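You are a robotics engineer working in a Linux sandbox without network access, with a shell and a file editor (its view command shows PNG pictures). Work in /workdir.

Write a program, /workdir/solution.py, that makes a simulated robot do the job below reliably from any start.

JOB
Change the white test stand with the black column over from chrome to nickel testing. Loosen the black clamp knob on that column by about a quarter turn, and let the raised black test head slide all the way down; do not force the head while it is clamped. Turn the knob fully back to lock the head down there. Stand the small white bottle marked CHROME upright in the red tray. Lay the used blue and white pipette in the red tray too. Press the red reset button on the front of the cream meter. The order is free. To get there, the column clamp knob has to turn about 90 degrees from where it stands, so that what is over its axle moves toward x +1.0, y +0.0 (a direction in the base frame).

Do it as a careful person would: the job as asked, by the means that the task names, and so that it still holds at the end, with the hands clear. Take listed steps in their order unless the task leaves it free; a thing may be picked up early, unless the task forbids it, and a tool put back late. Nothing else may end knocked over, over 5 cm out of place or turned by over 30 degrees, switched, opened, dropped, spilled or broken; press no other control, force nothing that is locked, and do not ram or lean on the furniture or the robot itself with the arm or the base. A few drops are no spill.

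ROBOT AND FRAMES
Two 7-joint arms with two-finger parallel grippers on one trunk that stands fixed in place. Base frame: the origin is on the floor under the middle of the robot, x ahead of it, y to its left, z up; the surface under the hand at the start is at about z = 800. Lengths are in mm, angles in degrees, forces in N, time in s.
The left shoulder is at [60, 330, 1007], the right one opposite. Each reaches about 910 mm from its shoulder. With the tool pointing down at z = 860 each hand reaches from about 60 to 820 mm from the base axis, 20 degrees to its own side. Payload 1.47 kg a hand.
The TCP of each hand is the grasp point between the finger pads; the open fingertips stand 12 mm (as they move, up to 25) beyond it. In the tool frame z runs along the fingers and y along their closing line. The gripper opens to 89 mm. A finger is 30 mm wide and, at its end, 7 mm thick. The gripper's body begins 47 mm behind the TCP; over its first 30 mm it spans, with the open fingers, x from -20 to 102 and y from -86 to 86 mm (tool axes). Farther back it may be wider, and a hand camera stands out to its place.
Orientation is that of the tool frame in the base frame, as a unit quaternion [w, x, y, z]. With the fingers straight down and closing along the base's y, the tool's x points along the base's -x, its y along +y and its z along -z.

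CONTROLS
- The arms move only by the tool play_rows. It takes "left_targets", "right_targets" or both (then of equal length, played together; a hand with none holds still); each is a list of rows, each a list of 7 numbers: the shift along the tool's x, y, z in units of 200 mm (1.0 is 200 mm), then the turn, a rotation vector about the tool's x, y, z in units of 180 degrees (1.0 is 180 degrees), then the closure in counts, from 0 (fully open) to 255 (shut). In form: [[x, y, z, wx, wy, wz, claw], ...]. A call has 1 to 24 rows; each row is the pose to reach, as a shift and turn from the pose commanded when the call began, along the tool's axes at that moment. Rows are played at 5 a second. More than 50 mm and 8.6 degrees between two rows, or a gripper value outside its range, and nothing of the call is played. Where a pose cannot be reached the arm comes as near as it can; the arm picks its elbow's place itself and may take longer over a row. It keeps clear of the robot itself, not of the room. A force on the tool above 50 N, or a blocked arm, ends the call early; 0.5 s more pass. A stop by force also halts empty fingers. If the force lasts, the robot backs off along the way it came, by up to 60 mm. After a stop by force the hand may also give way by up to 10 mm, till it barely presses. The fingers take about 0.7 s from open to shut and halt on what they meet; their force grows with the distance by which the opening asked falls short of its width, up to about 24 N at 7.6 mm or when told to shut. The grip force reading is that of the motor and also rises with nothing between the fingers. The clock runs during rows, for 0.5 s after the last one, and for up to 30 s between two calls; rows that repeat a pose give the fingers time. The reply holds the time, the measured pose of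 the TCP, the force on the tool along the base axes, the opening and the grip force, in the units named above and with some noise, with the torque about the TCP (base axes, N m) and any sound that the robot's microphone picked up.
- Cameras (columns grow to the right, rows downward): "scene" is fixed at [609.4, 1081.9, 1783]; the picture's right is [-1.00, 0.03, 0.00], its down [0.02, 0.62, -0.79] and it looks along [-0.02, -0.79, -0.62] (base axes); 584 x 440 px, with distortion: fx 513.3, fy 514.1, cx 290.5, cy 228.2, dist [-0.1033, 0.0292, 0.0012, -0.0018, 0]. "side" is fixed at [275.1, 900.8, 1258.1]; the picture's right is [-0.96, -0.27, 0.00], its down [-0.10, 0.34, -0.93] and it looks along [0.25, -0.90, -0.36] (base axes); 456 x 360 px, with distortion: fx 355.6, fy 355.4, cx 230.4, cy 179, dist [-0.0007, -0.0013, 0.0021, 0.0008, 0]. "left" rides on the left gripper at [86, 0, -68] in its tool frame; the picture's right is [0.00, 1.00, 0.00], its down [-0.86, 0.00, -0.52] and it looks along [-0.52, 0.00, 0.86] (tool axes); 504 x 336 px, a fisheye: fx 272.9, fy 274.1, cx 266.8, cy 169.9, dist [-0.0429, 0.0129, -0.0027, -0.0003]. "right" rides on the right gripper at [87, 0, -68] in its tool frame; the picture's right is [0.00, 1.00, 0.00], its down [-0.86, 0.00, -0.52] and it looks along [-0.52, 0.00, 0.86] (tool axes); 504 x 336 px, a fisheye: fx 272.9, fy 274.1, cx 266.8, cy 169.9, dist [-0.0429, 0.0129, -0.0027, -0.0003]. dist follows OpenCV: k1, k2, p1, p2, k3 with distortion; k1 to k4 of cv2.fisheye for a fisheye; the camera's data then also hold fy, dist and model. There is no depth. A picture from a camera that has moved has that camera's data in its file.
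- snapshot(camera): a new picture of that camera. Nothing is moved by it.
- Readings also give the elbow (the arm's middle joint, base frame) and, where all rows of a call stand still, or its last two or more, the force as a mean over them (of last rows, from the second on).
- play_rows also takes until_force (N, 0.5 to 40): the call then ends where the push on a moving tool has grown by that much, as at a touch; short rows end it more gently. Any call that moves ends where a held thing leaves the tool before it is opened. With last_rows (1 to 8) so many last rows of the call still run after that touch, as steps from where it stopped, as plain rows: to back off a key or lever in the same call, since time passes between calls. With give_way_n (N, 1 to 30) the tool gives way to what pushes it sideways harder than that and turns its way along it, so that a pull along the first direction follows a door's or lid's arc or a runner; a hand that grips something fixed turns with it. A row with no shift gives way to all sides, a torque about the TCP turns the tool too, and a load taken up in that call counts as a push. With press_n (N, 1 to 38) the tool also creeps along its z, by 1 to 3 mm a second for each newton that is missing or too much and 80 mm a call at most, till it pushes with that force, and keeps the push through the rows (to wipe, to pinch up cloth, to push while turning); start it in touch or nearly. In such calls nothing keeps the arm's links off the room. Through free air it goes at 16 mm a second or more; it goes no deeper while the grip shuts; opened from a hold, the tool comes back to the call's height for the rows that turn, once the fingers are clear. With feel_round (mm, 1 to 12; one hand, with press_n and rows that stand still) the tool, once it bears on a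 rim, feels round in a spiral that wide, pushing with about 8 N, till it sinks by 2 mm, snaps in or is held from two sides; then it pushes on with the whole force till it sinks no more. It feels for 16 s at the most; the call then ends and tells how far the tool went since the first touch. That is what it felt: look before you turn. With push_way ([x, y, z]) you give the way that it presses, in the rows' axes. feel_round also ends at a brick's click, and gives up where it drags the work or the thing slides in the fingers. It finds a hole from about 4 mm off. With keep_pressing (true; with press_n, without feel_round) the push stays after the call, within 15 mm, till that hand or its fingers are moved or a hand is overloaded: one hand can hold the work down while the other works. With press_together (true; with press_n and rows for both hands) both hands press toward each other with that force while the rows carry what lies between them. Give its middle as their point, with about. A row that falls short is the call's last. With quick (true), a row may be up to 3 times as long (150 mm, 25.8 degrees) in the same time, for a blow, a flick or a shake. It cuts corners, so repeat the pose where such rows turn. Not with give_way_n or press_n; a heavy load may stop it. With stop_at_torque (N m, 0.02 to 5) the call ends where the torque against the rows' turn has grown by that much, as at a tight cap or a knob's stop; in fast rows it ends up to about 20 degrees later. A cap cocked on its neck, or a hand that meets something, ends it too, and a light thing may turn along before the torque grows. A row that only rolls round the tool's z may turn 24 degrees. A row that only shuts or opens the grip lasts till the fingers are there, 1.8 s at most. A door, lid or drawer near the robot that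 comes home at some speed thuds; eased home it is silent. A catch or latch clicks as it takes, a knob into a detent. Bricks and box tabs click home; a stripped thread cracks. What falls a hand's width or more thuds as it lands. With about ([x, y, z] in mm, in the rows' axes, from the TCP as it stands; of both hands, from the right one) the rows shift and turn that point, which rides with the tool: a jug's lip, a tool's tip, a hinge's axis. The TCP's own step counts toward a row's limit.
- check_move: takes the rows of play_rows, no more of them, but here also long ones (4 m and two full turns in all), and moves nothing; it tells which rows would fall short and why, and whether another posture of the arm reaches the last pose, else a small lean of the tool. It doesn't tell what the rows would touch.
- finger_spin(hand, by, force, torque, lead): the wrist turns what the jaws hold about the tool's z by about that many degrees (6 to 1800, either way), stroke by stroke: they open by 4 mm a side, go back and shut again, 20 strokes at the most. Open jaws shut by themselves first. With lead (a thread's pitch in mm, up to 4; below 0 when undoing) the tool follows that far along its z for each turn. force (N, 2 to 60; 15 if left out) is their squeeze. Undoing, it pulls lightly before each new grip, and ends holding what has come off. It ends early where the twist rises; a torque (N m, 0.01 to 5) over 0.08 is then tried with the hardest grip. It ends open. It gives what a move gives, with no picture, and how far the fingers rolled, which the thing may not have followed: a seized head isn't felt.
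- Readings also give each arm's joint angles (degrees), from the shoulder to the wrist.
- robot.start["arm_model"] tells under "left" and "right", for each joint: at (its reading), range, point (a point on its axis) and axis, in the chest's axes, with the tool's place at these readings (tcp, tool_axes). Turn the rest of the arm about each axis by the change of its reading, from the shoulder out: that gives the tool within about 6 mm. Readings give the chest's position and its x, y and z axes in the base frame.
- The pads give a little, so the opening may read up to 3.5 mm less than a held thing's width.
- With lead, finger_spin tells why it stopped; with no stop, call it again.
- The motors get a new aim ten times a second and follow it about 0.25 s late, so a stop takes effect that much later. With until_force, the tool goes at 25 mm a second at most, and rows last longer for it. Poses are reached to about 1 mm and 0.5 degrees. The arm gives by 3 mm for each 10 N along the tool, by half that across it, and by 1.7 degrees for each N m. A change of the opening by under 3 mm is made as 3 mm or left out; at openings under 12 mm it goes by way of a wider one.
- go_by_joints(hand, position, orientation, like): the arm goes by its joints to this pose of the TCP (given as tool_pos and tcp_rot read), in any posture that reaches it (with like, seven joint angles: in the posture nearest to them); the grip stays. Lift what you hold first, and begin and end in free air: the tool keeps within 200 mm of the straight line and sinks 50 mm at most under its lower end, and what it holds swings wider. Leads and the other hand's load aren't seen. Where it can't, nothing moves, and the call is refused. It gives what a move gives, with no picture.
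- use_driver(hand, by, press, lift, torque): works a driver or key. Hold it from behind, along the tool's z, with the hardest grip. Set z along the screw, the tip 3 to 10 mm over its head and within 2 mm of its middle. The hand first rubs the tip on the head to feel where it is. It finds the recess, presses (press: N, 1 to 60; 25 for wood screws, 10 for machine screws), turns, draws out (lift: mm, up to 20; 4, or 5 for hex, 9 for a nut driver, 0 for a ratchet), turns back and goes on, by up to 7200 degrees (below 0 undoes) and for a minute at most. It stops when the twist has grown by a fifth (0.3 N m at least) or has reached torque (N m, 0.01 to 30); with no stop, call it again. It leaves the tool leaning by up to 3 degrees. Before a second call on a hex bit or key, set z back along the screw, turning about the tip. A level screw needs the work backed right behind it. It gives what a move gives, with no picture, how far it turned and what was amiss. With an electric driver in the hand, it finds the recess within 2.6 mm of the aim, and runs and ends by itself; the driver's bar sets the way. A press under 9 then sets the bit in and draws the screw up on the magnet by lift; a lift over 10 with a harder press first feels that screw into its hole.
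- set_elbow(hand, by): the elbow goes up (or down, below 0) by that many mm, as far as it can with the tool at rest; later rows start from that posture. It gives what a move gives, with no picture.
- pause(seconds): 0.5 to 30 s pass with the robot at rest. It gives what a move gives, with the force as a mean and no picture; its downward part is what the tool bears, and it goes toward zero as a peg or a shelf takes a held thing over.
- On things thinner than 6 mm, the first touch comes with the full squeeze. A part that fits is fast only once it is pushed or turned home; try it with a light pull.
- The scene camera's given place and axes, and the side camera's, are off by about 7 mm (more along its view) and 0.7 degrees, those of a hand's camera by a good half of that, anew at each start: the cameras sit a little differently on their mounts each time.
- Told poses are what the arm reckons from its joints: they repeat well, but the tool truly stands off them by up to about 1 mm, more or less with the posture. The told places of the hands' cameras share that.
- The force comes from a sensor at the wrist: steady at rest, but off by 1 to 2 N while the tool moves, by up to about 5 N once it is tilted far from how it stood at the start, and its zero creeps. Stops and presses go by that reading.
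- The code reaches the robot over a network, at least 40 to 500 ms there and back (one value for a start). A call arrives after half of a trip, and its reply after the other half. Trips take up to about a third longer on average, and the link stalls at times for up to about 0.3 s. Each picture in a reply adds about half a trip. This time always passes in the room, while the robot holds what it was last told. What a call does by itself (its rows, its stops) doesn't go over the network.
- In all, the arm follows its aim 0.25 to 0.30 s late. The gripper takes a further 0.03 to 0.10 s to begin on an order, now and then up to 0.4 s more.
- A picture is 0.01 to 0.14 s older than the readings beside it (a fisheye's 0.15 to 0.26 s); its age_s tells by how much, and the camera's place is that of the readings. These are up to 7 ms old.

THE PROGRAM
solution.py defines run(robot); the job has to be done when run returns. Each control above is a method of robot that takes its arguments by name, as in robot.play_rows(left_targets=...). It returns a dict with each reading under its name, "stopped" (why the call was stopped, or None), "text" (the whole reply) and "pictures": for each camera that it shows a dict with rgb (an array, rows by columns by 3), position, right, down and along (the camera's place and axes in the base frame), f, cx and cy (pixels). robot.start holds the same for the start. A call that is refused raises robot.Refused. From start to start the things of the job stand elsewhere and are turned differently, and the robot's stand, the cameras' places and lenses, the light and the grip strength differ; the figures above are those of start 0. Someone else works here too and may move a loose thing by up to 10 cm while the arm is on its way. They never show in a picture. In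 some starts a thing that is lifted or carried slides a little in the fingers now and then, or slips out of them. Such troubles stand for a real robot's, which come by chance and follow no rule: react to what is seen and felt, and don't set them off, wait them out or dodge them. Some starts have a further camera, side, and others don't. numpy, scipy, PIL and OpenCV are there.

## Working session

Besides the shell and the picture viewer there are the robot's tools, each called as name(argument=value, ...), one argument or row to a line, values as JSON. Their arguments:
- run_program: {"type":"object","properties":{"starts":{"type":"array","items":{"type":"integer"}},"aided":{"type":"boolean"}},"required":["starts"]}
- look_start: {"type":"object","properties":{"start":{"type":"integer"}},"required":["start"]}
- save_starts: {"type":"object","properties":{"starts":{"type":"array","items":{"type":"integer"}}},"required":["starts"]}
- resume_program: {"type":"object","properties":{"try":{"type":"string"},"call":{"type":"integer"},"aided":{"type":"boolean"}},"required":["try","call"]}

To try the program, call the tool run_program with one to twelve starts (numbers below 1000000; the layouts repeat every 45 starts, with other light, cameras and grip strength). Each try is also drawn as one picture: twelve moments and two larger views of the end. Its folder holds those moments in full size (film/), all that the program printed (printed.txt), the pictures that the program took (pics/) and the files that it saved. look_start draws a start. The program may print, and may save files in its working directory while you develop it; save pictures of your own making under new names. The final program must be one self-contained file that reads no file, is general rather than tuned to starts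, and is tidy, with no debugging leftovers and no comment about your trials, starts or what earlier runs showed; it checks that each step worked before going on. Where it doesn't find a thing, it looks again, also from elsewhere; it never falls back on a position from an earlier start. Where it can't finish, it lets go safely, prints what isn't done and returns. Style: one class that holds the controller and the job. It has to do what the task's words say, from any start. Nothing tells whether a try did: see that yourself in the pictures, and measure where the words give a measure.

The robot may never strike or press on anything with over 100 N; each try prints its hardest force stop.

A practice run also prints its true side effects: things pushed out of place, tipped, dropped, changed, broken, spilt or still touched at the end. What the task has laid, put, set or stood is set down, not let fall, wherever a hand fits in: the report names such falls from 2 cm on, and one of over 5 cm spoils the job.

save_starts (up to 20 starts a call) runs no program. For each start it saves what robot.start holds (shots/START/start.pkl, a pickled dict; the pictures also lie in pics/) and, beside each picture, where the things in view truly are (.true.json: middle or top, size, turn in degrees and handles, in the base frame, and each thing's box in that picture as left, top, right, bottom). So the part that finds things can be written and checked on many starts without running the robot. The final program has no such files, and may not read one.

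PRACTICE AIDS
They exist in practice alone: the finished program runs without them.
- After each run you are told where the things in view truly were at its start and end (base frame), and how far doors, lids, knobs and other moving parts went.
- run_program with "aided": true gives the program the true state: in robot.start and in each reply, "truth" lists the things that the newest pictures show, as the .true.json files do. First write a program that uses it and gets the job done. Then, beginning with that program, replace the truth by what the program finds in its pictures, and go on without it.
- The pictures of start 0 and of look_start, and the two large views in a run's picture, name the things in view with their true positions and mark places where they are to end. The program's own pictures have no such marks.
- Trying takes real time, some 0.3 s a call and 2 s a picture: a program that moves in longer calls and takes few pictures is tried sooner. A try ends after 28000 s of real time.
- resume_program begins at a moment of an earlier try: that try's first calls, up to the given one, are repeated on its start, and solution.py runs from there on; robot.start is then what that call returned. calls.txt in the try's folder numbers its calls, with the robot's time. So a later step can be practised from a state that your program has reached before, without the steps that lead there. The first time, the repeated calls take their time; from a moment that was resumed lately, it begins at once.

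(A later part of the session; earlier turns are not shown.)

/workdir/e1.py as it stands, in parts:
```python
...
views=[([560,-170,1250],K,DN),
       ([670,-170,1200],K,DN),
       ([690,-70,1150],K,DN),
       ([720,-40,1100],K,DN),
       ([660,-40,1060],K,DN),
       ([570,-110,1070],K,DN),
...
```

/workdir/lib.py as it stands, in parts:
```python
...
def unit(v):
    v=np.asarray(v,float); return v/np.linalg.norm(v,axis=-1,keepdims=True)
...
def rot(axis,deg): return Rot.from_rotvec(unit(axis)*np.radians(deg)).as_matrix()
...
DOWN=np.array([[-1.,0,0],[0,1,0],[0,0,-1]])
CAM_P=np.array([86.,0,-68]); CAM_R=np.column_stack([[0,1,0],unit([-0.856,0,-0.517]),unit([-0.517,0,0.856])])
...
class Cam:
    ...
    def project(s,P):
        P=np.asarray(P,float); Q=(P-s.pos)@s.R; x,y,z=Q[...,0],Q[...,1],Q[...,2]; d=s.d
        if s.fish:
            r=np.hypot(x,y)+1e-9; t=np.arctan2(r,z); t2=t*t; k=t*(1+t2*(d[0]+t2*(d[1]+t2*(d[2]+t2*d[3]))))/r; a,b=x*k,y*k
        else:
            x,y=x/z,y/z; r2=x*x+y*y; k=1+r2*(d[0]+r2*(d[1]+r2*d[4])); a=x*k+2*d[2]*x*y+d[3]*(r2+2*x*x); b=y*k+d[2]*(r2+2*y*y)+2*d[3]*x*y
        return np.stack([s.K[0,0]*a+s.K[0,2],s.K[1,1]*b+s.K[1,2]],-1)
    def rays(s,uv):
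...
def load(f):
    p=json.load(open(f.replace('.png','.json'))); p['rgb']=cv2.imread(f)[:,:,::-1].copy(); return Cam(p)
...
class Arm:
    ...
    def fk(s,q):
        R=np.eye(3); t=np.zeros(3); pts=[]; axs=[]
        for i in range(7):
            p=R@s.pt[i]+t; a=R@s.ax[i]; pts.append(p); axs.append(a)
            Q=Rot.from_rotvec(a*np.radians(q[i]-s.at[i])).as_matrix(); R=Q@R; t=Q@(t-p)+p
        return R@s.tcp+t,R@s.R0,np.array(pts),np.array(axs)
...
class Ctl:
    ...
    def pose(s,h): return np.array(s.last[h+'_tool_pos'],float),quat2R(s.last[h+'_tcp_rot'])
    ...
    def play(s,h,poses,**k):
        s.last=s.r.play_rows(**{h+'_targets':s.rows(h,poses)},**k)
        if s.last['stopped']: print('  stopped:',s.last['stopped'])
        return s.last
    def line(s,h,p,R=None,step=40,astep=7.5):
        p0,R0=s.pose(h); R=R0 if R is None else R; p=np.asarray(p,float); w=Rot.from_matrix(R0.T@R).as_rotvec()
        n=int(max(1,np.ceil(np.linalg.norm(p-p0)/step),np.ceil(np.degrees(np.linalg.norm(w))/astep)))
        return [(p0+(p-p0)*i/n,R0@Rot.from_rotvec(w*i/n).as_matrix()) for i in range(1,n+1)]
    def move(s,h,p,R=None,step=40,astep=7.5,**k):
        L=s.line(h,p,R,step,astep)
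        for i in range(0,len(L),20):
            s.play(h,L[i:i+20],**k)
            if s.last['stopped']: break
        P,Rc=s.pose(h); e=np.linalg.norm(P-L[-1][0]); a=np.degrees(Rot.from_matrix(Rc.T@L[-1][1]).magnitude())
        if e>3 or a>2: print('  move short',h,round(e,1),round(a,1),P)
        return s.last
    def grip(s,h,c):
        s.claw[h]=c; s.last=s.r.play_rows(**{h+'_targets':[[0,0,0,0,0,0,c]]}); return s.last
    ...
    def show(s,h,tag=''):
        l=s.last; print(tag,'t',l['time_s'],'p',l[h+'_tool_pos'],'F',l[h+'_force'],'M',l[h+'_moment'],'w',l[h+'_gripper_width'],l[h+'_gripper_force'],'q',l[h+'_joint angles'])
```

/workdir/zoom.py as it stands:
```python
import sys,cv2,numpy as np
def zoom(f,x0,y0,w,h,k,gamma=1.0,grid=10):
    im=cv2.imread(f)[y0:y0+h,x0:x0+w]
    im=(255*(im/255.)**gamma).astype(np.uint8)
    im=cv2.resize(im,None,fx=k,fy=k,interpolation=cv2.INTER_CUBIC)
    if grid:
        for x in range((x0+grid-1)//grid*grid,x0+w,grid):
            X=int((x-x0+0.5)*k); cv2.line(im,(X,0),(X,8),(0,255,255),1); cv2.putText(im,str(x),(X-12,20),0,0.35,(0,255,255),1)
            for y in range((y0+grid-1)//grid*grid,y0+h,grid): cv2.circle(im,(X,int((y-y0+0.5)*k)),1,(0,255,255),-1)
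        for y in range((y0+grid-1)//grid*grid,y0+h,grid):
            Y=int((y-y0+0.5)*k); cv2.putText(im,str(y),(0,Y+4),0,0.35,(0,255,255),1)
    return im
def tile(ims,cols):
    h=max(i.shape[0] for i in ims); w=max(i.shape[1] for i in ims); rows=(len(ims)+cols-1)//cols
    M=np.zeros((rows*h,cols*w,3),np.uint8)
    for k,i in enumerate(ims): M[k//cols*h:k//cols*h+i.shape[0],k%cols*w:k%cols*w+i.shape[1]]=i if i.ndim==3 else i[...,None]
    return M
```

View /workdir/v/a.png

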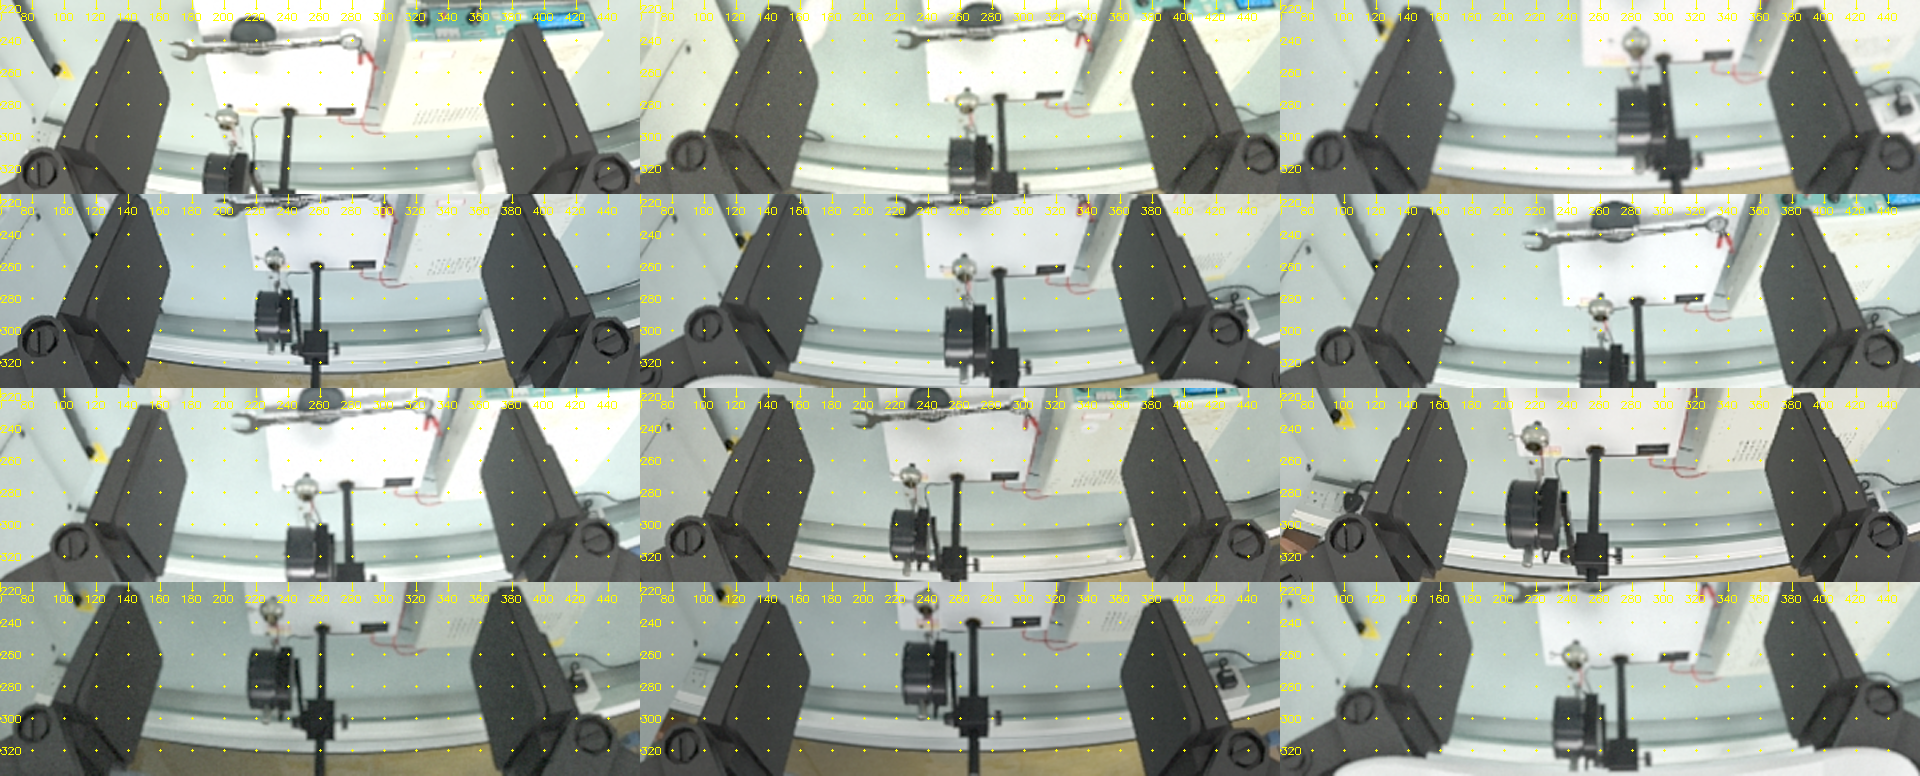

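```bash
cd /workdir; cat > e2.py <<'E'
def run(robot):
    c=Ctl(robot); out=[]
    for h,o,sg in (('right','left',1),('left','right',-1)):
        c.move(o,[250,sg*420,1200],DOWN)
        T=np.array([560,0,850.])
        for yaw,tilt,d in [(0,0,330),(0,20,260),(25,10,280),(50,0,300),(70,-10,280),(25,-10,260),(-25,15,260),(-50,0,300),(-75,-10,280),(-100,-5,300),(-50,20,300),(0,-15,260)]:
            R=rot([0,0,1],yaw)@rot([0,1,0],-tilt)@DOWN
            a=R@CAM_R[:,2]; cam=T-a*d; p=cam-R@CAM_P; p[2]=max(p[2],1030)
            c.move(h,p,R); c.play(h,[c.pose(h)]*2); r=robot.snapshot(camera=h)
            out.append((h,c.pose(h),r['pictures'][h]))
        c.move(h,[400,0,1150],DOWN)
        for cl in (60,120,180,255,0):
            c.grip(h,cl); c.play(h,[c.pose(h)]*2); c.show(h); r=robot.snapshot(camera=h); out.append((h+'_claw%d'%cl,c.pose(h),r['pictures'][h]))
    pickle.dump(out,open('cal.pkl','wb'))
E
cat lib.py e2.py > solution.py
```

```text
(no output)
```

run_program(
  starts=[0,4,9],
)

```text
start 0: the program ran to its end; ended at 130 s after 106 calls; force stops 0; side effects: none; picture: runs/005_start0/film.png
truly, at the start (base frame, mm): column clamp knob middle [851.0, -174.0, 1007.0], turned to 0.0 degrees (shut 0.0, open 180.0); test head middle [770.0, -237.0, 1019.0], slid to 90.0 (shut 0.0, open 100.0); chrome electrolyte bottle middle [533.0, -157.0, 847.0], turned 48.0 degrees; reject tray top [485.0, 281.0, 804.0], turned 95.0 degrees; pipette middle [550.0, -11.0, 810.0], turned 89.0 degrees; bottle cap middle [533.0, -157.0, 888.0], turned 48.0 degrees; bottle cap middle [552.0, -280.0, 888.0], turned -123.0 degrees; nickel electrolyte bottle middle [552.0, -280.0, 847.0], turned -123.0 degrees; balance knob middle [624.0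, -33.0, 865.0], turned to 0.0 degrees (shut -120.0, open 120.0); test cell middle [713.0, -254.0, 971.0], slid to -2.0 (shut -2.0, open 4.0); end point knob middle [625.0, 31.0, 863.0], turned to 0.0 degrees (shut -60.0, open 60.0); right tilt foot middle [627.0, -43.0, 819.0], turned to -0.0 degrees (shut 0.0, open 95.0)
truly, at the end (base frame, mm): column clamp knob middle [851.0, -174.0, 1007.0], turned to 0.0 degrees (shut 0.0, open 180.0); test head middle [770.0, -237.0, 1019.0], slid to 90.0 (shut 0.0, open 100.0); chrome electrolyte bottle middle [533.0, -157.0, 847.0], turned 48.0 degrees; reject tray top [485.0, 281.0, 804.0], turned 95.0 degrees; pipette middle [550.0, -11.0, 810.0], turned 89.0 degrees; bottle cap middle [533.0, -157.0, 888.0], turned 48.0 degrees; balance knob middle [624.0, -33.0, 865.0], turned to 0.0 degrees (shut -120.0, open 120.0); end point knob middle [625.0, 31.0, 863.0], turned to 0.0 degrees (shut -60.0, open 60.0); pipette plunger middle [551.0, 113.0, 811.0], slid to -0.0 (shut 0.0, open 15.0); right tilt foot middle [627.0, -43.0, 819.0], turned to -0.0 degrees (shut 0.0, open 95.0); diamond indenter middle [478.0, -750.0, 1256.0], slid to -0.0 (shut 0.0, open 5.0); anvil middle [478.0, -750.0, 1129.0], slid to -0.0 (shut -30.0, open 35.0); bottle cap middle [552.0, -280.0, 888.0], turned -123.0 degrees; test cell middle [713.0, -254.0, 971.0], slid to -2.0 (shut -2.0, open 4.0); handwheel middle [474.0, -750.0, 1009.0], turned to -0.0 degrees (shut -1350.0, open 1560.0); crocodile clip middle [699.0, -96.0, 842.0], turned -158.0 degrees
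truly, parts that move: column clamp knob turns from 0 (shut) to 180 (open) degrees: 0 at the start, 0 to 0 on the way, 0 at the end; test head slides from 0 (shut) to 100 (open) mm: 90 at the start, 90 to 90 on the way, 90 at the end; balance knob turns from -120 (shut) to 120 (open) degrees: 0 at the start, 0 to 0 on the way, 0 at the end; test cell slides from -2 (shut) to 4 (open) mm: -2 at the start, -2 to -2 on the way, -2 at the end; end point knob turns from -60 (shut) to 60 (open) degrees: 0 at the start, 0 to 0 on the way, 0 at the end; right tilt foot turns from 0 (shut) to 95 (open) degrees: -0 at the start, -0 to -0 on the way, -0 at the end; pipette plunger slides from 0 (shut) to 15 (open) mm: -0 at the start, -0 to -0 on the way, -0 at the end; left tilt foot turns from 0 (shut) to 95 (open) degrees: -0 at the start, -0 to -0 on the way, -0 at the end
  move short right 14.9 7.3 [ 538.9  -35.5 1032.3]
  move short right 5.8 6.1 [ 541.1  -14.6 1030.4]
  move short right 7.0 5.2 [ 565.5   46.5 1041. ]
  move short right 104.2 51.0 [ 565.3   45.6 1042. ]
  move short right 22.9 48.0 [ 560.2   21.  1035.9]
 t 50.7 p [400.5, -0.2, 1150.1] F [0.1, 0.1, 0.1] M [-0.01, 0.0, -0.01] w 68.0 0.1 q [161.9, -50.6, -66.0, 80.2, -50.7, 114.7, -100.3]
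 t 53.6 p [400.5, -0.2, 1150.2] F [0.0, 0.1, 0.1] M [-0.02, -0.01, -0.01] w 46.9 0.1 q [161.9, -50.6, -65.9, 80.2, -50.7, 114.7, -100.3]
 t 56.5 p [400.5, -0.2, 1150.2] F [0.0, 0.1, 0.0] M [-0.02, 0.0, -0.01] w 26.0 0.0 q [161.9, -50.6, -65.9, 80.2, -50.7, 114.7, -100.3]
 t 59.6 p [400.5, -0.2, 1150.2] F [0.0, 0.1, 0.1] M [-0.01, 0.0, -0.01] w 0.0 19.4 q [161.9, -50.6, -65.9, 80.2, -50.7, 114.7, -100.3]
 t 62.9 p [400.5, -0.2, 1150.2] F [0.0, 0.1, 0.1] M [-0.01, -0.01, -0.01] w 88.9 0.1 q [161.9, -50.6, -65.9, 80.2, -50.7, 114.7, -100.3]
  move short left 19.8 11.9 [ 536.9   38.2 1034.1]
  move short left 36.5 35.6 [ 536.8   38.4 1033.2]
  move short left 12.0 5.7 [ 545.9    9.5 1030.2]
 t 117.8 p [400.4, 0.6, 1150.6] F [0.1, -0.2, 0.1] M [0.03, 0.02, 0.01] w 68.0 0.0 q [160.9, -48.3, -67.7, 80.3, -48.6, 113.3, -101.7]
 t 120.6 p [400.4, 0.6, 1150.6] F [0.2, -0.2, 0.1] M [0.02, 0.02, 0.01] w 46.9 0.0 q [160.9, -48.3, -67.7, 80.3, -48.6, 113.3, -101.7]
 t 123.5 p [400.4, 0.6, 1150.6] F [0.2, -0.2, 0.1] M [0.03, 0.03, 0.01] w 26.0 0.0 q [160.9, -48.3, -67.7, 80.3, -48.6, 113.3, -101.7]
 t 126.6 p [400.4, 0.6, 1150.6] F [0.0, -0.2, 0.0] M [0.02, 0.0, 0.01] w 0.0 19.9 q [160.9, -48.3, -67.7, 80.3, -48.6, 113.3, -101.7]
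 t 129.9 p [400.4, 0.6, 1150.6] F [0.1, -0.2, 0.1] M [0.02, 0.01, 0.0] w 88.9 0.0 q [160.9, -48.3, -67.7, 80.3, -48.6, 113.3, -101.7]

start 4: the program ran to its end; ended at 150 s after 106 calls; force stops 0; side effects: none; picture: runs/005_start4/film.png
truly, at the start (base frame, mm): column clamp knob middle [801.0, -74.0, 1007.0], turned to 0.0 degrees (shut 0.0, open 180.0); test head middle [720.0, -137.0, 1019.0], slid to 90.0 (shut 0.0, open 100.0); chrome electrolyte bottle middle [582.0, -420.0, 847.0], turned -128.0 degrees; reject tray top [490.0, 480.0, 804.0], turned 82.0 degrees; pipette middle [396.0, 60.0, 810.0], turned -127.0 degrees; bottle cap middle [502.0, -180.0, 888.0], turned -123.0 degrees; test cell middle [663.0, -154.0, 971.0], slid to -2.0 (shut -2.0, open 4.0); nickel electrolyte bottle middle [502.0, -180.0, 847.0], turned -123.0 degrees; pipette plunger middle [321.0, -39.0, 811.0], slid to -0.0 (shut 0.0, open 15.0); water beaker middle [490.0, -284.0, 831.0], turned -138.0 degrees; spanner middle [632.0, -129.0, 856.0], turned -82.0 degrees; waste beaker middle [485.0, -346.0, 831.0], turned -140.0 degrees; rubber pad middle [625.0, -138.0, 845.0], turned -90.0 degrees; end point knob middle [575.0, 131.0, 863.0], turned to 0.0 degrees (shut -60.0, open 60.0); balance knob middle [574.0, 67.0, 865.0], turned to 0.0 degrees (shut -120.0, open 120.0)
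truly, at the end (base frame, mm): column clamp knob middle [801.0, -74.0, 1007.0], turned to 0.0 degrees (shut 0.0, open 180.0); test head middle [720.0, -137.0, 1019.0], slid to 90.0 (shut 0.0, open 100.0); chrome electrolyte bottle middle [582.0, -420.0, 847.0], turned -128.0 degrees; reject tray top [490.0, 480.0, 804.0], turned 82.0 degrees; pipette middle [396.0, 60.0, 810.0], turned -127.0 degrees; anvil middle [428.0, -650.0, 1129.0], slid to -0.0 (shut -30.0, open 35.0); bottle cap middle [502.0, -180.0, 888.0], turned -123.0 degrees; balance knob middle [574.0, 67.0, 865.0], turned to 0.0 degrees (shut -120.0, open 120.0); handwheel middle [424.0, -650.0, 1009.0], turned to -0.0 degrees (shut -1350.0, open 1560.0); pipette plunger middle [321.0, -39.0, 811.0], slid to -0.0 (shut 0.0, open 15.0); test cell middle [663.0, -154.0, 971.0], slid to -2.0 (shut -2.0, open 4.0); end point knob middle [575.0, 131.0, 863.0], turned to 0.0 degrees (shut -60.0, open 60.0); list key middle [585.0, 163.0, 879.0], slid to -0.0 (shut 0.0, open 2.0); nickel electrolyte bottle middle [502.0, -180.0, 847.0], turned -123.0 degrees; right tilt foot middle [577.0, 57.0, 819.0], turned to -0.0 degrees (shut 0.0, open 95.0); stop key middle [587.0, 200.0, 879.0], slid to -0.0 (shut 0.0, open 2.0)
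truly, parts that move: column clamp knob turns from 0 (shut) to 180 (open) degrees: 0 at the start, 0 to 0 on the way, 0 at the end; test head slides from 0 (shut) to 100 (open) mm: 90 at the start, 90 to 90 on the way, 90 at the end; test cell slides from -2 (shut) to 4 (open) mm: -2 at the start, -2 to -2 on the way, -2 at the end; pipette plunger slides from 0 (shut) to 15 (open) mm: -0 at the start, -0 to -0 on the way, -0 at the end; end point knob turns from -60 (shut) to 60 (open) degrees: 0 at the start, 0 to 0 on the way, 0 at the end; balance knob turns from -120 (shut) to 120 (open) degrees: 0 at the start, 0 to 0 on the way, 0 at the end; right tilt foot turns from 0 (shut) to 95 (open) degrees: -0 at the start, -0 to -0 on the way, -0 at the end; clip lever turns from 0 (shut) to 26 (open) degrees: -0 at the start, -0 to -0 on the way, -0 at the end
  move short right 15.1 7.1 [ 538.1  -34.9 1032. ]
  move short right 6.5 5.9 [ 541.6  -15.2 1031.1]
  move short right 7.1 4.9 [ 566.1   46.  1041. ]
  move short right 104.4 51.4 [ 565.6   45.5 1041.4]
  move short right 25.3 51.3 [ 560.    23.6 1036.3]
 t 58.0 p [400.5, -0.8, 1150.6] F [0.2, -0.4, 0.3] M [0.05, 0.02, 0.0] w 67.9 0.0 q [159.3, -46.7, -68.7, 81.0, -46.6, 111.5, -102.6]
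 t 61.4 p [400.5, -0.8, 1150.6] F [0.2, -0.4, 0.3] M [0.04, 0.03, -0.01] w 46.8 0.1 q [159.3, -46.7, -68.7, 81.0, -46.6, 111.5, -102.6]
 t 64.7 p [400.5, -0.8, 1150.6] F [0.2, -0.5, 0.4] M [0.06, 0.03, 0.0] w 26.0 0.1 q [159.3, -46.7, -68.7, 81.0, -46.6, 111.5, -102.6]
 t 67.9 p [400.5, -0.8, 1150.6] F [0.2, -0.5, 0.3] M [0.06, 0.01, -0.01] w 0.0 19.2 q [159.3, -46.7, -68.7, 81.0, -46.6, 111.5, -102.6]
 t 71.7 p [400.5, -0.8, 1150.6] F [0.5, -0.4, 0.4] M [0.06, 0.05, -0.01] w 88.7 0.0 q [159.3, -46.7, -68.7, 81.0, -46.6, 111.5, -102.6]
  move short left 19.5 11.5 [ 536.7   37.6 1033.5]
  move short left 36.9 35.7 [ 536.3   38.6 1033.3]
  move short left 12.1 5.7 [ 546.4   10.  1030.5]
 t 135.2 p [400.8, -0.1, 1150.0] F [-0.3, -0.2, 0.0] M [0.05, -0.04, 0.0] w 67.9 0.1 q [159.1, -45.8, -69.7, 80.9, -45.7, 110.9, -102.9]
 t 138.5 p [400.8, -0.1, 1150.0] F [-0.3, -0.3, 0.0] M [0.06, -0.05, 0.0] w 46.8 0.1 q [159.1, -45.8, -69.7, 80.9, -45.7, 110.9, -102.9]
 t 141.9 p [400.8, -0.1, 1150.0] F [-0.3, -0.3, 0.1] M [0.06, -0.05, 0.0] w 26.0 0.1 q [159.1, -45.8, -69.7, 80.9, -45.7, 110.9, -102.9]
 t 145.2 p [400.8, -0.1, 1150.0] F [-0.3, -0.3, 0.1] M [0.06, -0.04, 0.0] w 0.0 18.2 q [159.1, -45.8, -69.7, 80.9, -45.7, 110.9, -102.9]
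 t 149.1 p [400.8, -0.1, 1150.0] F [-0.3, -0.3, 0.1] M [0.07, -0.06, 0.0] w 88.7 0.1 q [159.1, -45.8, -69.7, 80.9, -45.7, 110.9, -102.9]

start 9: the program ran to its end; ended at 133 s after 106 calls; force stops 0; side effects: none; picture: runs/005_start9/film.png
truly, at the start (base frame, mm): column clamp knob middle [751.0, -174.0, 1007.0], turned to 0.0 degrees (shut 0.0, open 180.0); test head middle [670.0, -237.0, 1019.0], slid to 90.0 (shut 0.0, open 100.0); chrome electrolyte bottle middle [289.0, -393.0, 847.0], turned -86.0 degrees; reject tray top [365.0, 190.0, 804.0], turned -90.0 degrees; pipette middle [428.0, -71.0, 810.0], turned -87.0 degrees; bottle cap middle [452.0, -280.0, 888.0], turned -123.0 degrees; test cell middle [613.0, -254.0, 971.0], slid to -2.0 (shut -2.0, open 4.0); bottle cap middle [289.0, -393.0, 888.0], turned -86.0 degrees; nickel electrolyte bottle middle [452.0, -280.0, 847.0], turned -123.0 degrees; pipette plunger middle [434.0, -194.0, 811.0], slid to -0.0 (shut 0.0, open 15.0); balance knob middle [524.0, -33.0, 865.0], turned to 0.0 degrees (shut -120.0, open 120.0); end point knob middle [525.0, 31.0, 863.0], turned to 0.0 degrees (shut -60.0, open 60.0)
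truly, at the end (base frame, mm): column clamp knob middle [751.0, -174.0, 1007.0], turned to 0.0 degrees (shut 0.0, open 180.0); test head middle [670.0, -237.0, 1019.0], slid to 90.0 (shut 0.0, open 100.0); chrome electrolyte bottle middle [289.0, -393.0, 847.0], turned -86.0 degrees; reject tray top [365.0, 190.0, 804.0], turned -90.0 degrees; pipette middle [428.0, -71.0, 810.0], turned -87.0 degrees; list key middle [535.0, 63.0, 879.0], slid to -0.0 (shut 0.0, open 2.0); bottle cap middle [289.0, -393.0, 888.0], turned -86.0 degrees; balance knob middle [524.0, -33.0, 865.0], turned to 0.0 degrees (shut -120.0, open 120.0); end point knob middle [525.0, 31.0, 863.0], turned to 0.0 degrees (shut -60.0, open 60.0); stop key middle [537.0, 100.0, 879.0], slid to -0.0 (shut 0.0, open 2.0); mode key middle [533.0, 63.0, 857.0], slid to -0.0 (shut 0.0, open 2.0); right tilt foot middle [527.0, -43.0, 819.0], turned to -0.0 degrees (shut 0.0, open 95.0); diamond indenter middle [378.0, -750.0, 1256.0], slid to -0.0 (shut 0.0, open 5.0); anvil middle [378.0, -750.0, 1129.0], slid to -0.0 (shut -30.0, open 35.0); test cell middle [613.0, -254.0, 971.0], slid to -2.0 (shut -2.0, open 4.0); crocodile clip middle [599.0, -96.0, 842.0], turned -158.0 degrees
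truly, parts that move: column clamp knob turns from 0 (shut) to 180 (open) degrees: 0 at the start, 0 to 0 on the way, 0 at the end; test head slides from 0 (shut) to 100 (open) mm: 90 at the start, 90 to 90 on the way, 90 at the end; test cell slides from -2 (shut) to 4 (open) mm: -2 at the start, -2 to -2 on the way, -2 at the end; pipette plunger slides from 0 (shut) to 15 (open) mm: -0 at the start, -0 to -0 on the way, -0 at the end; balance knob turns from -120 (shut) to 120 (open) degrees: 0 at the start, 0 to 0 on the way, 0 at the end; end point knob turns from -60 (shut) to 60 (open) degrees: 0 at the start, 0 to 0 on the way, 0 at the end; right tilt foot turns from 0 (shut) to 95 (open) degrees: -0 at the start, -0 to -0 on the way, -0 at the end; clip lever turns from 0 (shut) to 26 (open) degrees: -0 at the start, -0 to -0 on the way, -0 at the end
  move short right 15.0 7.5 [ 538.7  -35.4 1032.7]
  move short right 6.3 6.3 [ 542.   -15.  1030.6]
  move short right 7.7 5.6 [ 565.4   45.5 1041.1]
  move short right 104.0 50.9 [ 565.2   45.8 1041.5]
  move short right 24.5 51.0 [ 560.2   22.8 1035.8]
 t 52.1 p [400.9, -0.6, 1150.9] F [0.1, -0.1, 0.1] M [0.01, 0.01, 0.0] w 67.9 0.1 q [161.4, -49.8, -66.6, 80.2, -49.8, 114.1, -100.5]
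 t 55.1 p [400.9, -0.6, 1150.9] F [0.2, -0.1, 0.2] M [0.0, 0.03, 0.0] w 46.7 0.1 q [161.4, -49.8, -66.6, 80.2, -49.8, 114.1, -100.5]
 t 58.0 p [400.9, -0.6, 1150.9] F [0.1, 0.1, 0.1] M [-0.01, 0.01, 0.0] w 26.1 0.1 q [161.4, -49.8, -66.6, 80.2, -49.8, 114.1, -100.5]
 t 61.1 p [400.9, -0.6, 1150.9] F [0.2, 0.0, 0.1] M [0.0, 0.02, 0.0] w 0.0 22.7 q [161.4, -49.8, -66.6, 80.2, -49.8, 114.1, -100.5]
 t 64.4 p [400.9, -0.6, 1150.9] F [0.2, -0.1, 0.1] M [0.01, 0.03, -0.01] w 88.7 0.0 q [161.4, -49.8, -66.6, 80.2, -49.8, 114.1, -100.5]
  move short left 19.7 11.7 [ 537.1   38.5 1033.6]
  move short left 35.9 35.8 [ 537.1   38.7 1034. ]
  move short left 12.0 5.4 [ 546.     9.6 1030. ]
 t 119.8 p [399.1, -0.3, 1150.1] F [0.1, 0.2, 0.0] M [-0.02, 0.03, 0.0] w 67.9 0.1 q [157.3, -42.2, -71.9, 81.6, -42.4, 108.6, -104.9]
 t 122.8 p [399.1, -0.3, 1150.1] F [0.2, 0.2, 0.0] M [-0.02, 0.04, 0.0] w 46.7 0.0 q [157.3, -42.2, -71.9, 81.6, -42.4, 108.6, -104.9]
 t 125.7 p [399.1, -0.3, 1150.1] F [0.1, 0.1, 0.0] M [-0.02, 0.03, 0.0] w 26.1 0.0 q [157.3, -42.2, -71.9, 81.6, -42.4, 108.6, -104.9]
 t 128.8 p [399.1, -0.3, 1150.1] F [0.1, 0.0, 0.0] M [0.0, 0.03, 0.0] w 0.0 22.3 q [157.3, -42.2, -71.9, 81.6, -42.4, 108.6, -104.9]
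 t 132.2 p [399.1, -0.3, 1150.1] F [0.0, 0.1, 0.2] M [-0.02, 0.01, 0.0] w 88.7 0.1 q [157.3, -42.2, -71.9, 81.6, -42.4, 108.6, -104.9]
```

```bash
cd /workdir; ls runs/005_start0; cat > ba.py <<'E'
from lib import *
from scipy.optimize import least_squares
import sys
def mount_given(o):
    _,(p,R),pic=o; c=Cam(pic); return R.T@(c.pos-p),R.T@c.R
def solve(views):
    sift=cv2.SIFT_create(contrastThreshold=0.012); F=[]
    mask=np.full((336,504),255,np.uint8); mask[205:,:185]=0; mask[205:,345:]=0; mask[:,:25]=0
    for _,(p,R),pic in views:
        c=Cam(pic); g=cv2.resize(cv2.cvtColor(c.rgb,cv2.COLOR_RGB2GRAY),None,fx=2,fy=2,interpolation=cv2.INTER_CUBIC)
        k,d=sift.detectAndCompute(g,cv2.resize(mask,None,fx=2,fy=2)); uv=(np.array([x.pt for x in k])-0.25+0.5)/2-0.5
        F.append((c,uv,d,c.rays(uv)@c.R,p,R))
    t0=np.mean([mount_given(o)[0] for o in views],0); R0=mount_given(views[0])[1]
    M=[]
    for i in range(len(F)):
        for j in range(i):
            m=cv2.BFMatcher().knnMatch(F[i][2],F[j][2],k=2); m=[(a.queryIdx,a.trainIdx) for a,b in m if a.distance<0.75*b.distance]
            if m and np.linalg.norm(F[i][0].pos-F[j][0].pos)>25:
                m=np.array(m); M.append((i,j,F[i][3][m[:,0]],F[j][3][m[:,1]]))
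    def res(x,keep=None):
        Rm=R0@Rot.from_rotvec(x[3:6]/100).as_matrix(); t=t0+x[:3]; out=[]
        for i,j,a,b in M:
            ci=F[i][4]+F[i][5]@t; cj=F[j][4]+F[j][5]@t; ra=a@(F[i][5]@Rm).T; rb=b@(F[j][5]@Rm).T; B=unit(cj-ci)
            na=np.cross(B,ra); nb=np.cross(B,rb)
            out.append(273*np.sum(na*rb,1)/np.sqrt(np.sum(na*na,1)+np.sum(nb*nb,1)))
        r=np.concatenate(out); return r if keep is None else r[keep]
    x=np.zeros(6); keep=np.abs(res(x))<10
    for th in (4,1.5,1.0):
        s=least_squares(res,x,args=(keep,),loss='soft_l1',f_scale=0.4); x=s.x; keep=np.abs(res(x))<th
    cov=np.linalg.inv(s.jac.T@s.jac)*np.var(res(x,keep))
    print('n',keep.sum(),'rms %.2f'%np.std(res(x,keep)),'given',t0,'true',t0+x[:3],'rot deg',np.round(np.degrees(x[3:]/100),2).tolist(),'sd',np.round(np.sqrt(np.diag(cov)),2).tolist(),'spread given',np.std([mount_given(o)[0] for o in views],0))
    return t0+x[:3],R0@Rot.from_rotvec(x[3:6]/100).as_matrix()
if __name__=='__main__':
    out={}
    for s in (0,4,9):
        D=pickle.load(open(f'runs/005_start{s}/cal.pkl','rb'))
        for h in ('right','left'):
            out[s,h]=solve([o for o in D if o[0]==h])
    pickle.dump(out,open('mounts.pkl','wb'))
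E
python3 ba.py
```

```text
cal.pkl
calls.txt
film
film.png
pics
printed.txt
solution.py
n 2547 rms 0.38 given [ 86.1  -0.2 -68.9] true [ 84.1   2.  -59.6] rot deg [-0.23, -0.02, -0.29] sd [0.23, 0.15, 0.35, 0.04, 0.05, 0.08] spread given [0.4 0.7 0.2]
n 2247 rms 0.42 given [ 85.1   1.2 -69.1] true [ 90.    0.  -72.1] rot deg [-0.29, 0.35, -0.25] sd [0.34, 0.22, 0.47, 0.05, 0.07, 0.09] spread given [1.1 1.3 0.4]
n 1980 rms 0.38 given [ 86.1   0.3 -68.8] true [ 87.7   1.4 -72.4] rot deg [-0.43, 0.15, -0.09] sd [0.28, 0.16, 0.46, 0.05, 0.05, 0.08] spread given [0.5 0.6 0.2]
n 1653 rms 0.41 given [ 86.7   1.8 -69.3] true [ 83.7  -1.7 -67.6] rot deg [-0.07, 0.17, -0.12] sd [0.32, 0.21, 0.46, 0.06, 0.07, 0.08] spread given [1.5 0.5 0.3]
n 1918 rms 0.40 given [ 86.5  -0.4 -68.8] true [ 84.1   5.2 -65.7] rot deg [-0.41, -0.13, -0.04] sd [0.27, 0.17, 0.42, 0.05, 0.06, 0.09] spread given [0.6 0.3 0.2]
n 2491 rms 0.39 given [ 85.2   0.  -68.8] true [ 79.9  -2.4 -59.9] rot deg [-0.21, 0.55, -0.28] sd [0.2, 0.12, 0.32, 0.05, 0.05, 0.07] spread given [0.6 1.3 0.4]
```

```bash
cd /workdir; python3 - <<'E'
from lib import *
from zoom import *
D=pickle.load(open('runs/005_start0/cal.pkl','rb'))
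ims=[]
for o in D:
    if o[0].startswith('right_claw'):
        cv2.imwrite('v/t_%s.png'%o[0],o[2]['rgb'][:,:,::-1])
a=[zoom('v/t_right_claw0.png',50,205,140,131,6,0.5,10),zoom('v/t_right_claw0.png',345,205,140,131,6,0.5,10)]
b=[zoom('v/t_right_claw%d.png'%k,160,190,210,146,2.65,0.5,20) for k in (120,180,255)]
A=tile(a,2);B=tile(b,3)
cv2.imwrite('v/a.png',np.vstack([A[:,:B.shape[1]],B]))
E
```

```text
(no output)
```

View /workdir/v/a.png

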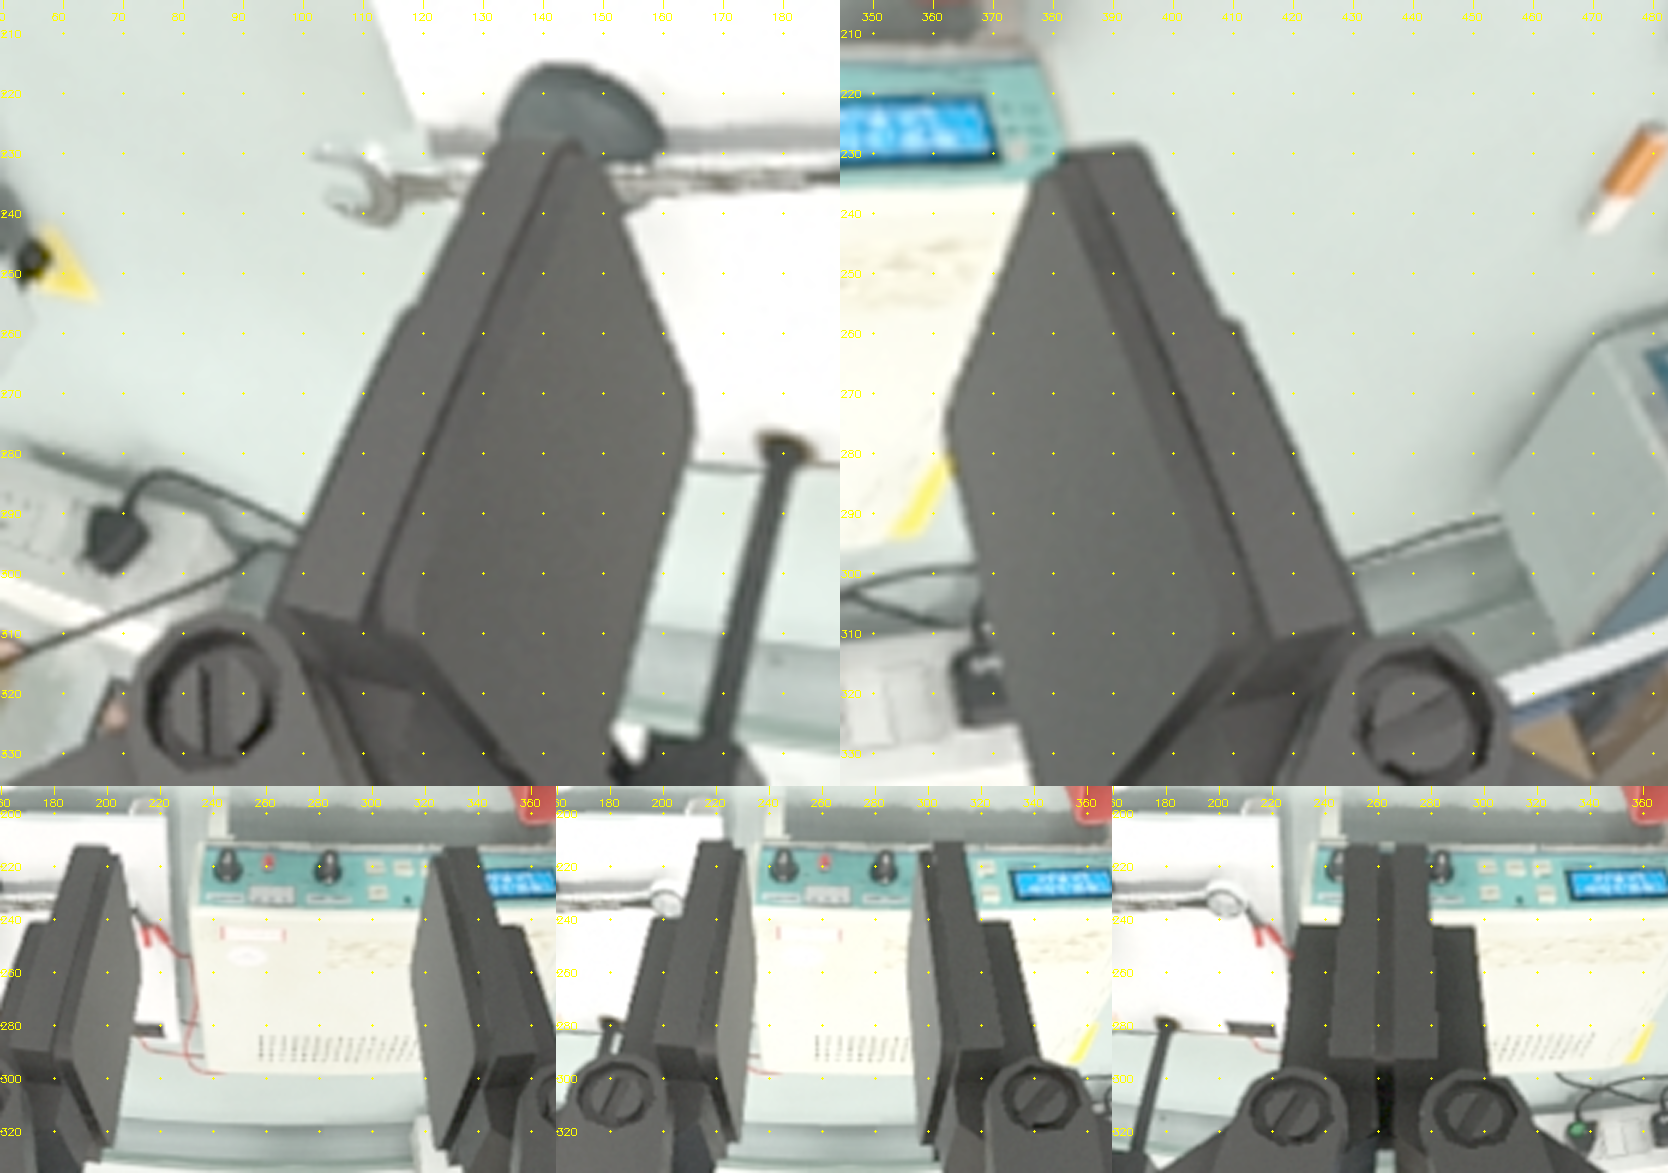

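```bash
cd /workdir; python3 - <<'E'
from lib import *
M=pickle.load(open('mounts.pkl','rb'))
D=pickle.load(open('runs/005_start0/cal.pkl','rb'))
pic=[o for o in D if o[0]=='right_claw0'][0][2]
c=Cam(pic); c.pos,c.R=M[0,'right']
def onp(uv,ax,v):
    r=c.rays(np.array(uv,float)); return c.pos+r*((v-c.pos[ax])/r[:,ax])[:,None]
print(onp([(151,237),(158,254),(164.5,270.5),(165.3,277),(162,289),(157,308),(152,325),(119,305),(130,268),(144,236)],1,-44.45))
print(onp([(376.5,235),(370,253),(362.2,272),(363,281),(368,301),(376,332),(381,232),(396,270),(409,308)],1,44.45))
print(onp([(133,228.5),(145,228),(126,241),(119,254.5),(116.5,257),(106,280),(95,304),(111,308),(84,321.5)],0,16))
print(onp([(384,228.8),(394.5,228.5),(401,241),(408,256.5),(411,258),(421,282),(432,308),(416,312),(442,324)],0,16))
print('shut',onp([(247,211.5),(278,211.5),(245,241),(281,241),(229,242),(297,242),(242,291),(282,291),(227,312),(297,313)],0,16))
print('26',onp([(214,210),(225,210),(302,210.5),(314,210.5)],0,16))
E
```

```text
[[  9.2 -44.5  11.2]
 [ -1.6 -44.5  11.5]
 [-12.9 -44.5  11.3]
 [-15.8 -44.5   9.7]
 [-16.1 -44.5   2.9]
 [-16.6 -44.5  -7.2]
 [-16.3 -44.5 -16.2]
 [ 12.3 -44.5 -23.8]
 [ 14.3 -44.5  -9.4]
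 [ 14.2 -44.5   6.6]]
[[ 12.4  44.5  10. ]
 [  2.1  44.5   9.9]
 [-11.   44.5  10. ]
 [-12.9  44.5   6.3]
 [-13.3  44.5  -4.3]
 [-13.   44.5 -19.9]
 [ 16.4  44.5   7.6]
 [ 16.2  44.5 -10.7]
 [ 15.7  44.5 -25.7]]
[[ 16.  -49.5   8.3]
 [ 16.  -44.4   9.2]
 [ 16.  -49.8   1.4]
 [ 16.  -50.   -5.5]
 [ 16.  -50.5  -6.8]
 [ 16.  -50.5 -17.4]
 [ 16.  -50.8 -27.5]
 [ 16.  -44.4 -27.4]
 [ 16.  -52.2 -34.7]]
[[ 16.   46.5   9.6]
 [ 16.   51.1   9.3]
 [ 16.   51.4   2.5]
 [ 16.   51.4  -5.4]
 [ 16.   52.3  -6.2]
 [ 16.   52.1 -17.1]
 [ 16.   52.3 -27.7]
 [ 16.   46.2 -27.8]
 [ 16.   53.7 -34.3]]
shut [[ 16.   -5.7  21.1]
 [ 16.    6.3  21.3]
 [ 16.   -5.4   5.3]
 [ 16.    6.9   5.5]
 [ 16.  -10.9   4.6]
 [ 16.   12.4   4.9]
 [ 16.   -5.1 -15.4]
 [ 16.    6.5 -15.3]
 [ 16.   -8.8 -22.9]
 [ 16.   10.4 -23. ]]
26 [[ 16.  -18.8  21.6]
 [ 16.  -14.4  21.8]
 [ 16.   15.7  21.8]
 [ 16.   20.5  21.7]]
```

```bash
cd /workdir; cat > armview.py <<'E'
from lib import *
from zoom import tile
def caps(A,q):
    P,R,pt,ax=A.fk(q); W=pt[5]; z=R[:,2]; F=P-150*z
    return P,R,pt,ax
ims=[]
for s,cn in ((3,'scene'),(7,'scene'),(0,'side'),(4,'scene')):
    st=pickle.load(open(f'shots/{s}/start.pkl','rb')); c=Cam(st['pictures'][cn]); k=2.5
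    im=cv2.resize(c.rgb[:,:,::-1].copy(),None,fx=k,fy=k,interpolation=cv2.INTER_CUBIC)
    def L(a,b,col):
        u=((c.project(np.array([a,b]))+.5)*k).astype(int); cv2.line(im,tuple(u[0]),tuple(u[1]),col,1,cv2.LINE_AA); cv2.circle(im,tuple(u[1]),2,col,-1)
    for h in ('left','right'):
        A=Arm(st,h); P,R,pt,ax=A.fk(A.at); sg=1
        ch=[pt[1],pt[2],pt[3],pt[4]-np.sign(ax[4]@(pt[4]-pt[3]))*ax[4]*342.5,pt[4],P-247*R[:,2],pt[6],P]
        for a,b in zip(ch,ch[1:]): L(a,b,(0,0,255))
        for i in (1,3,5): L(pt[i],pt[i]+100*ax[i],(255,0,0))
        for d in (47,100,150,200): L(P-d*R[:,2],P-d*R[:,2]-50*R[:,0],(0,160,0)); L(P-d*R[:,2],P-d*R[:,2]+50*R[:,0],(0,160,0))
    u=c.project(np.array([250,0,1300.])); x0=int(np.clip(u[0]*k-400,0,im.shape[1]-800)); ims.append(im[:600,x0:x0+800])
cv2.imwrite('v/a.png',tile(ims,2))
E
python3 armview.py
```

```text
(no output)
```

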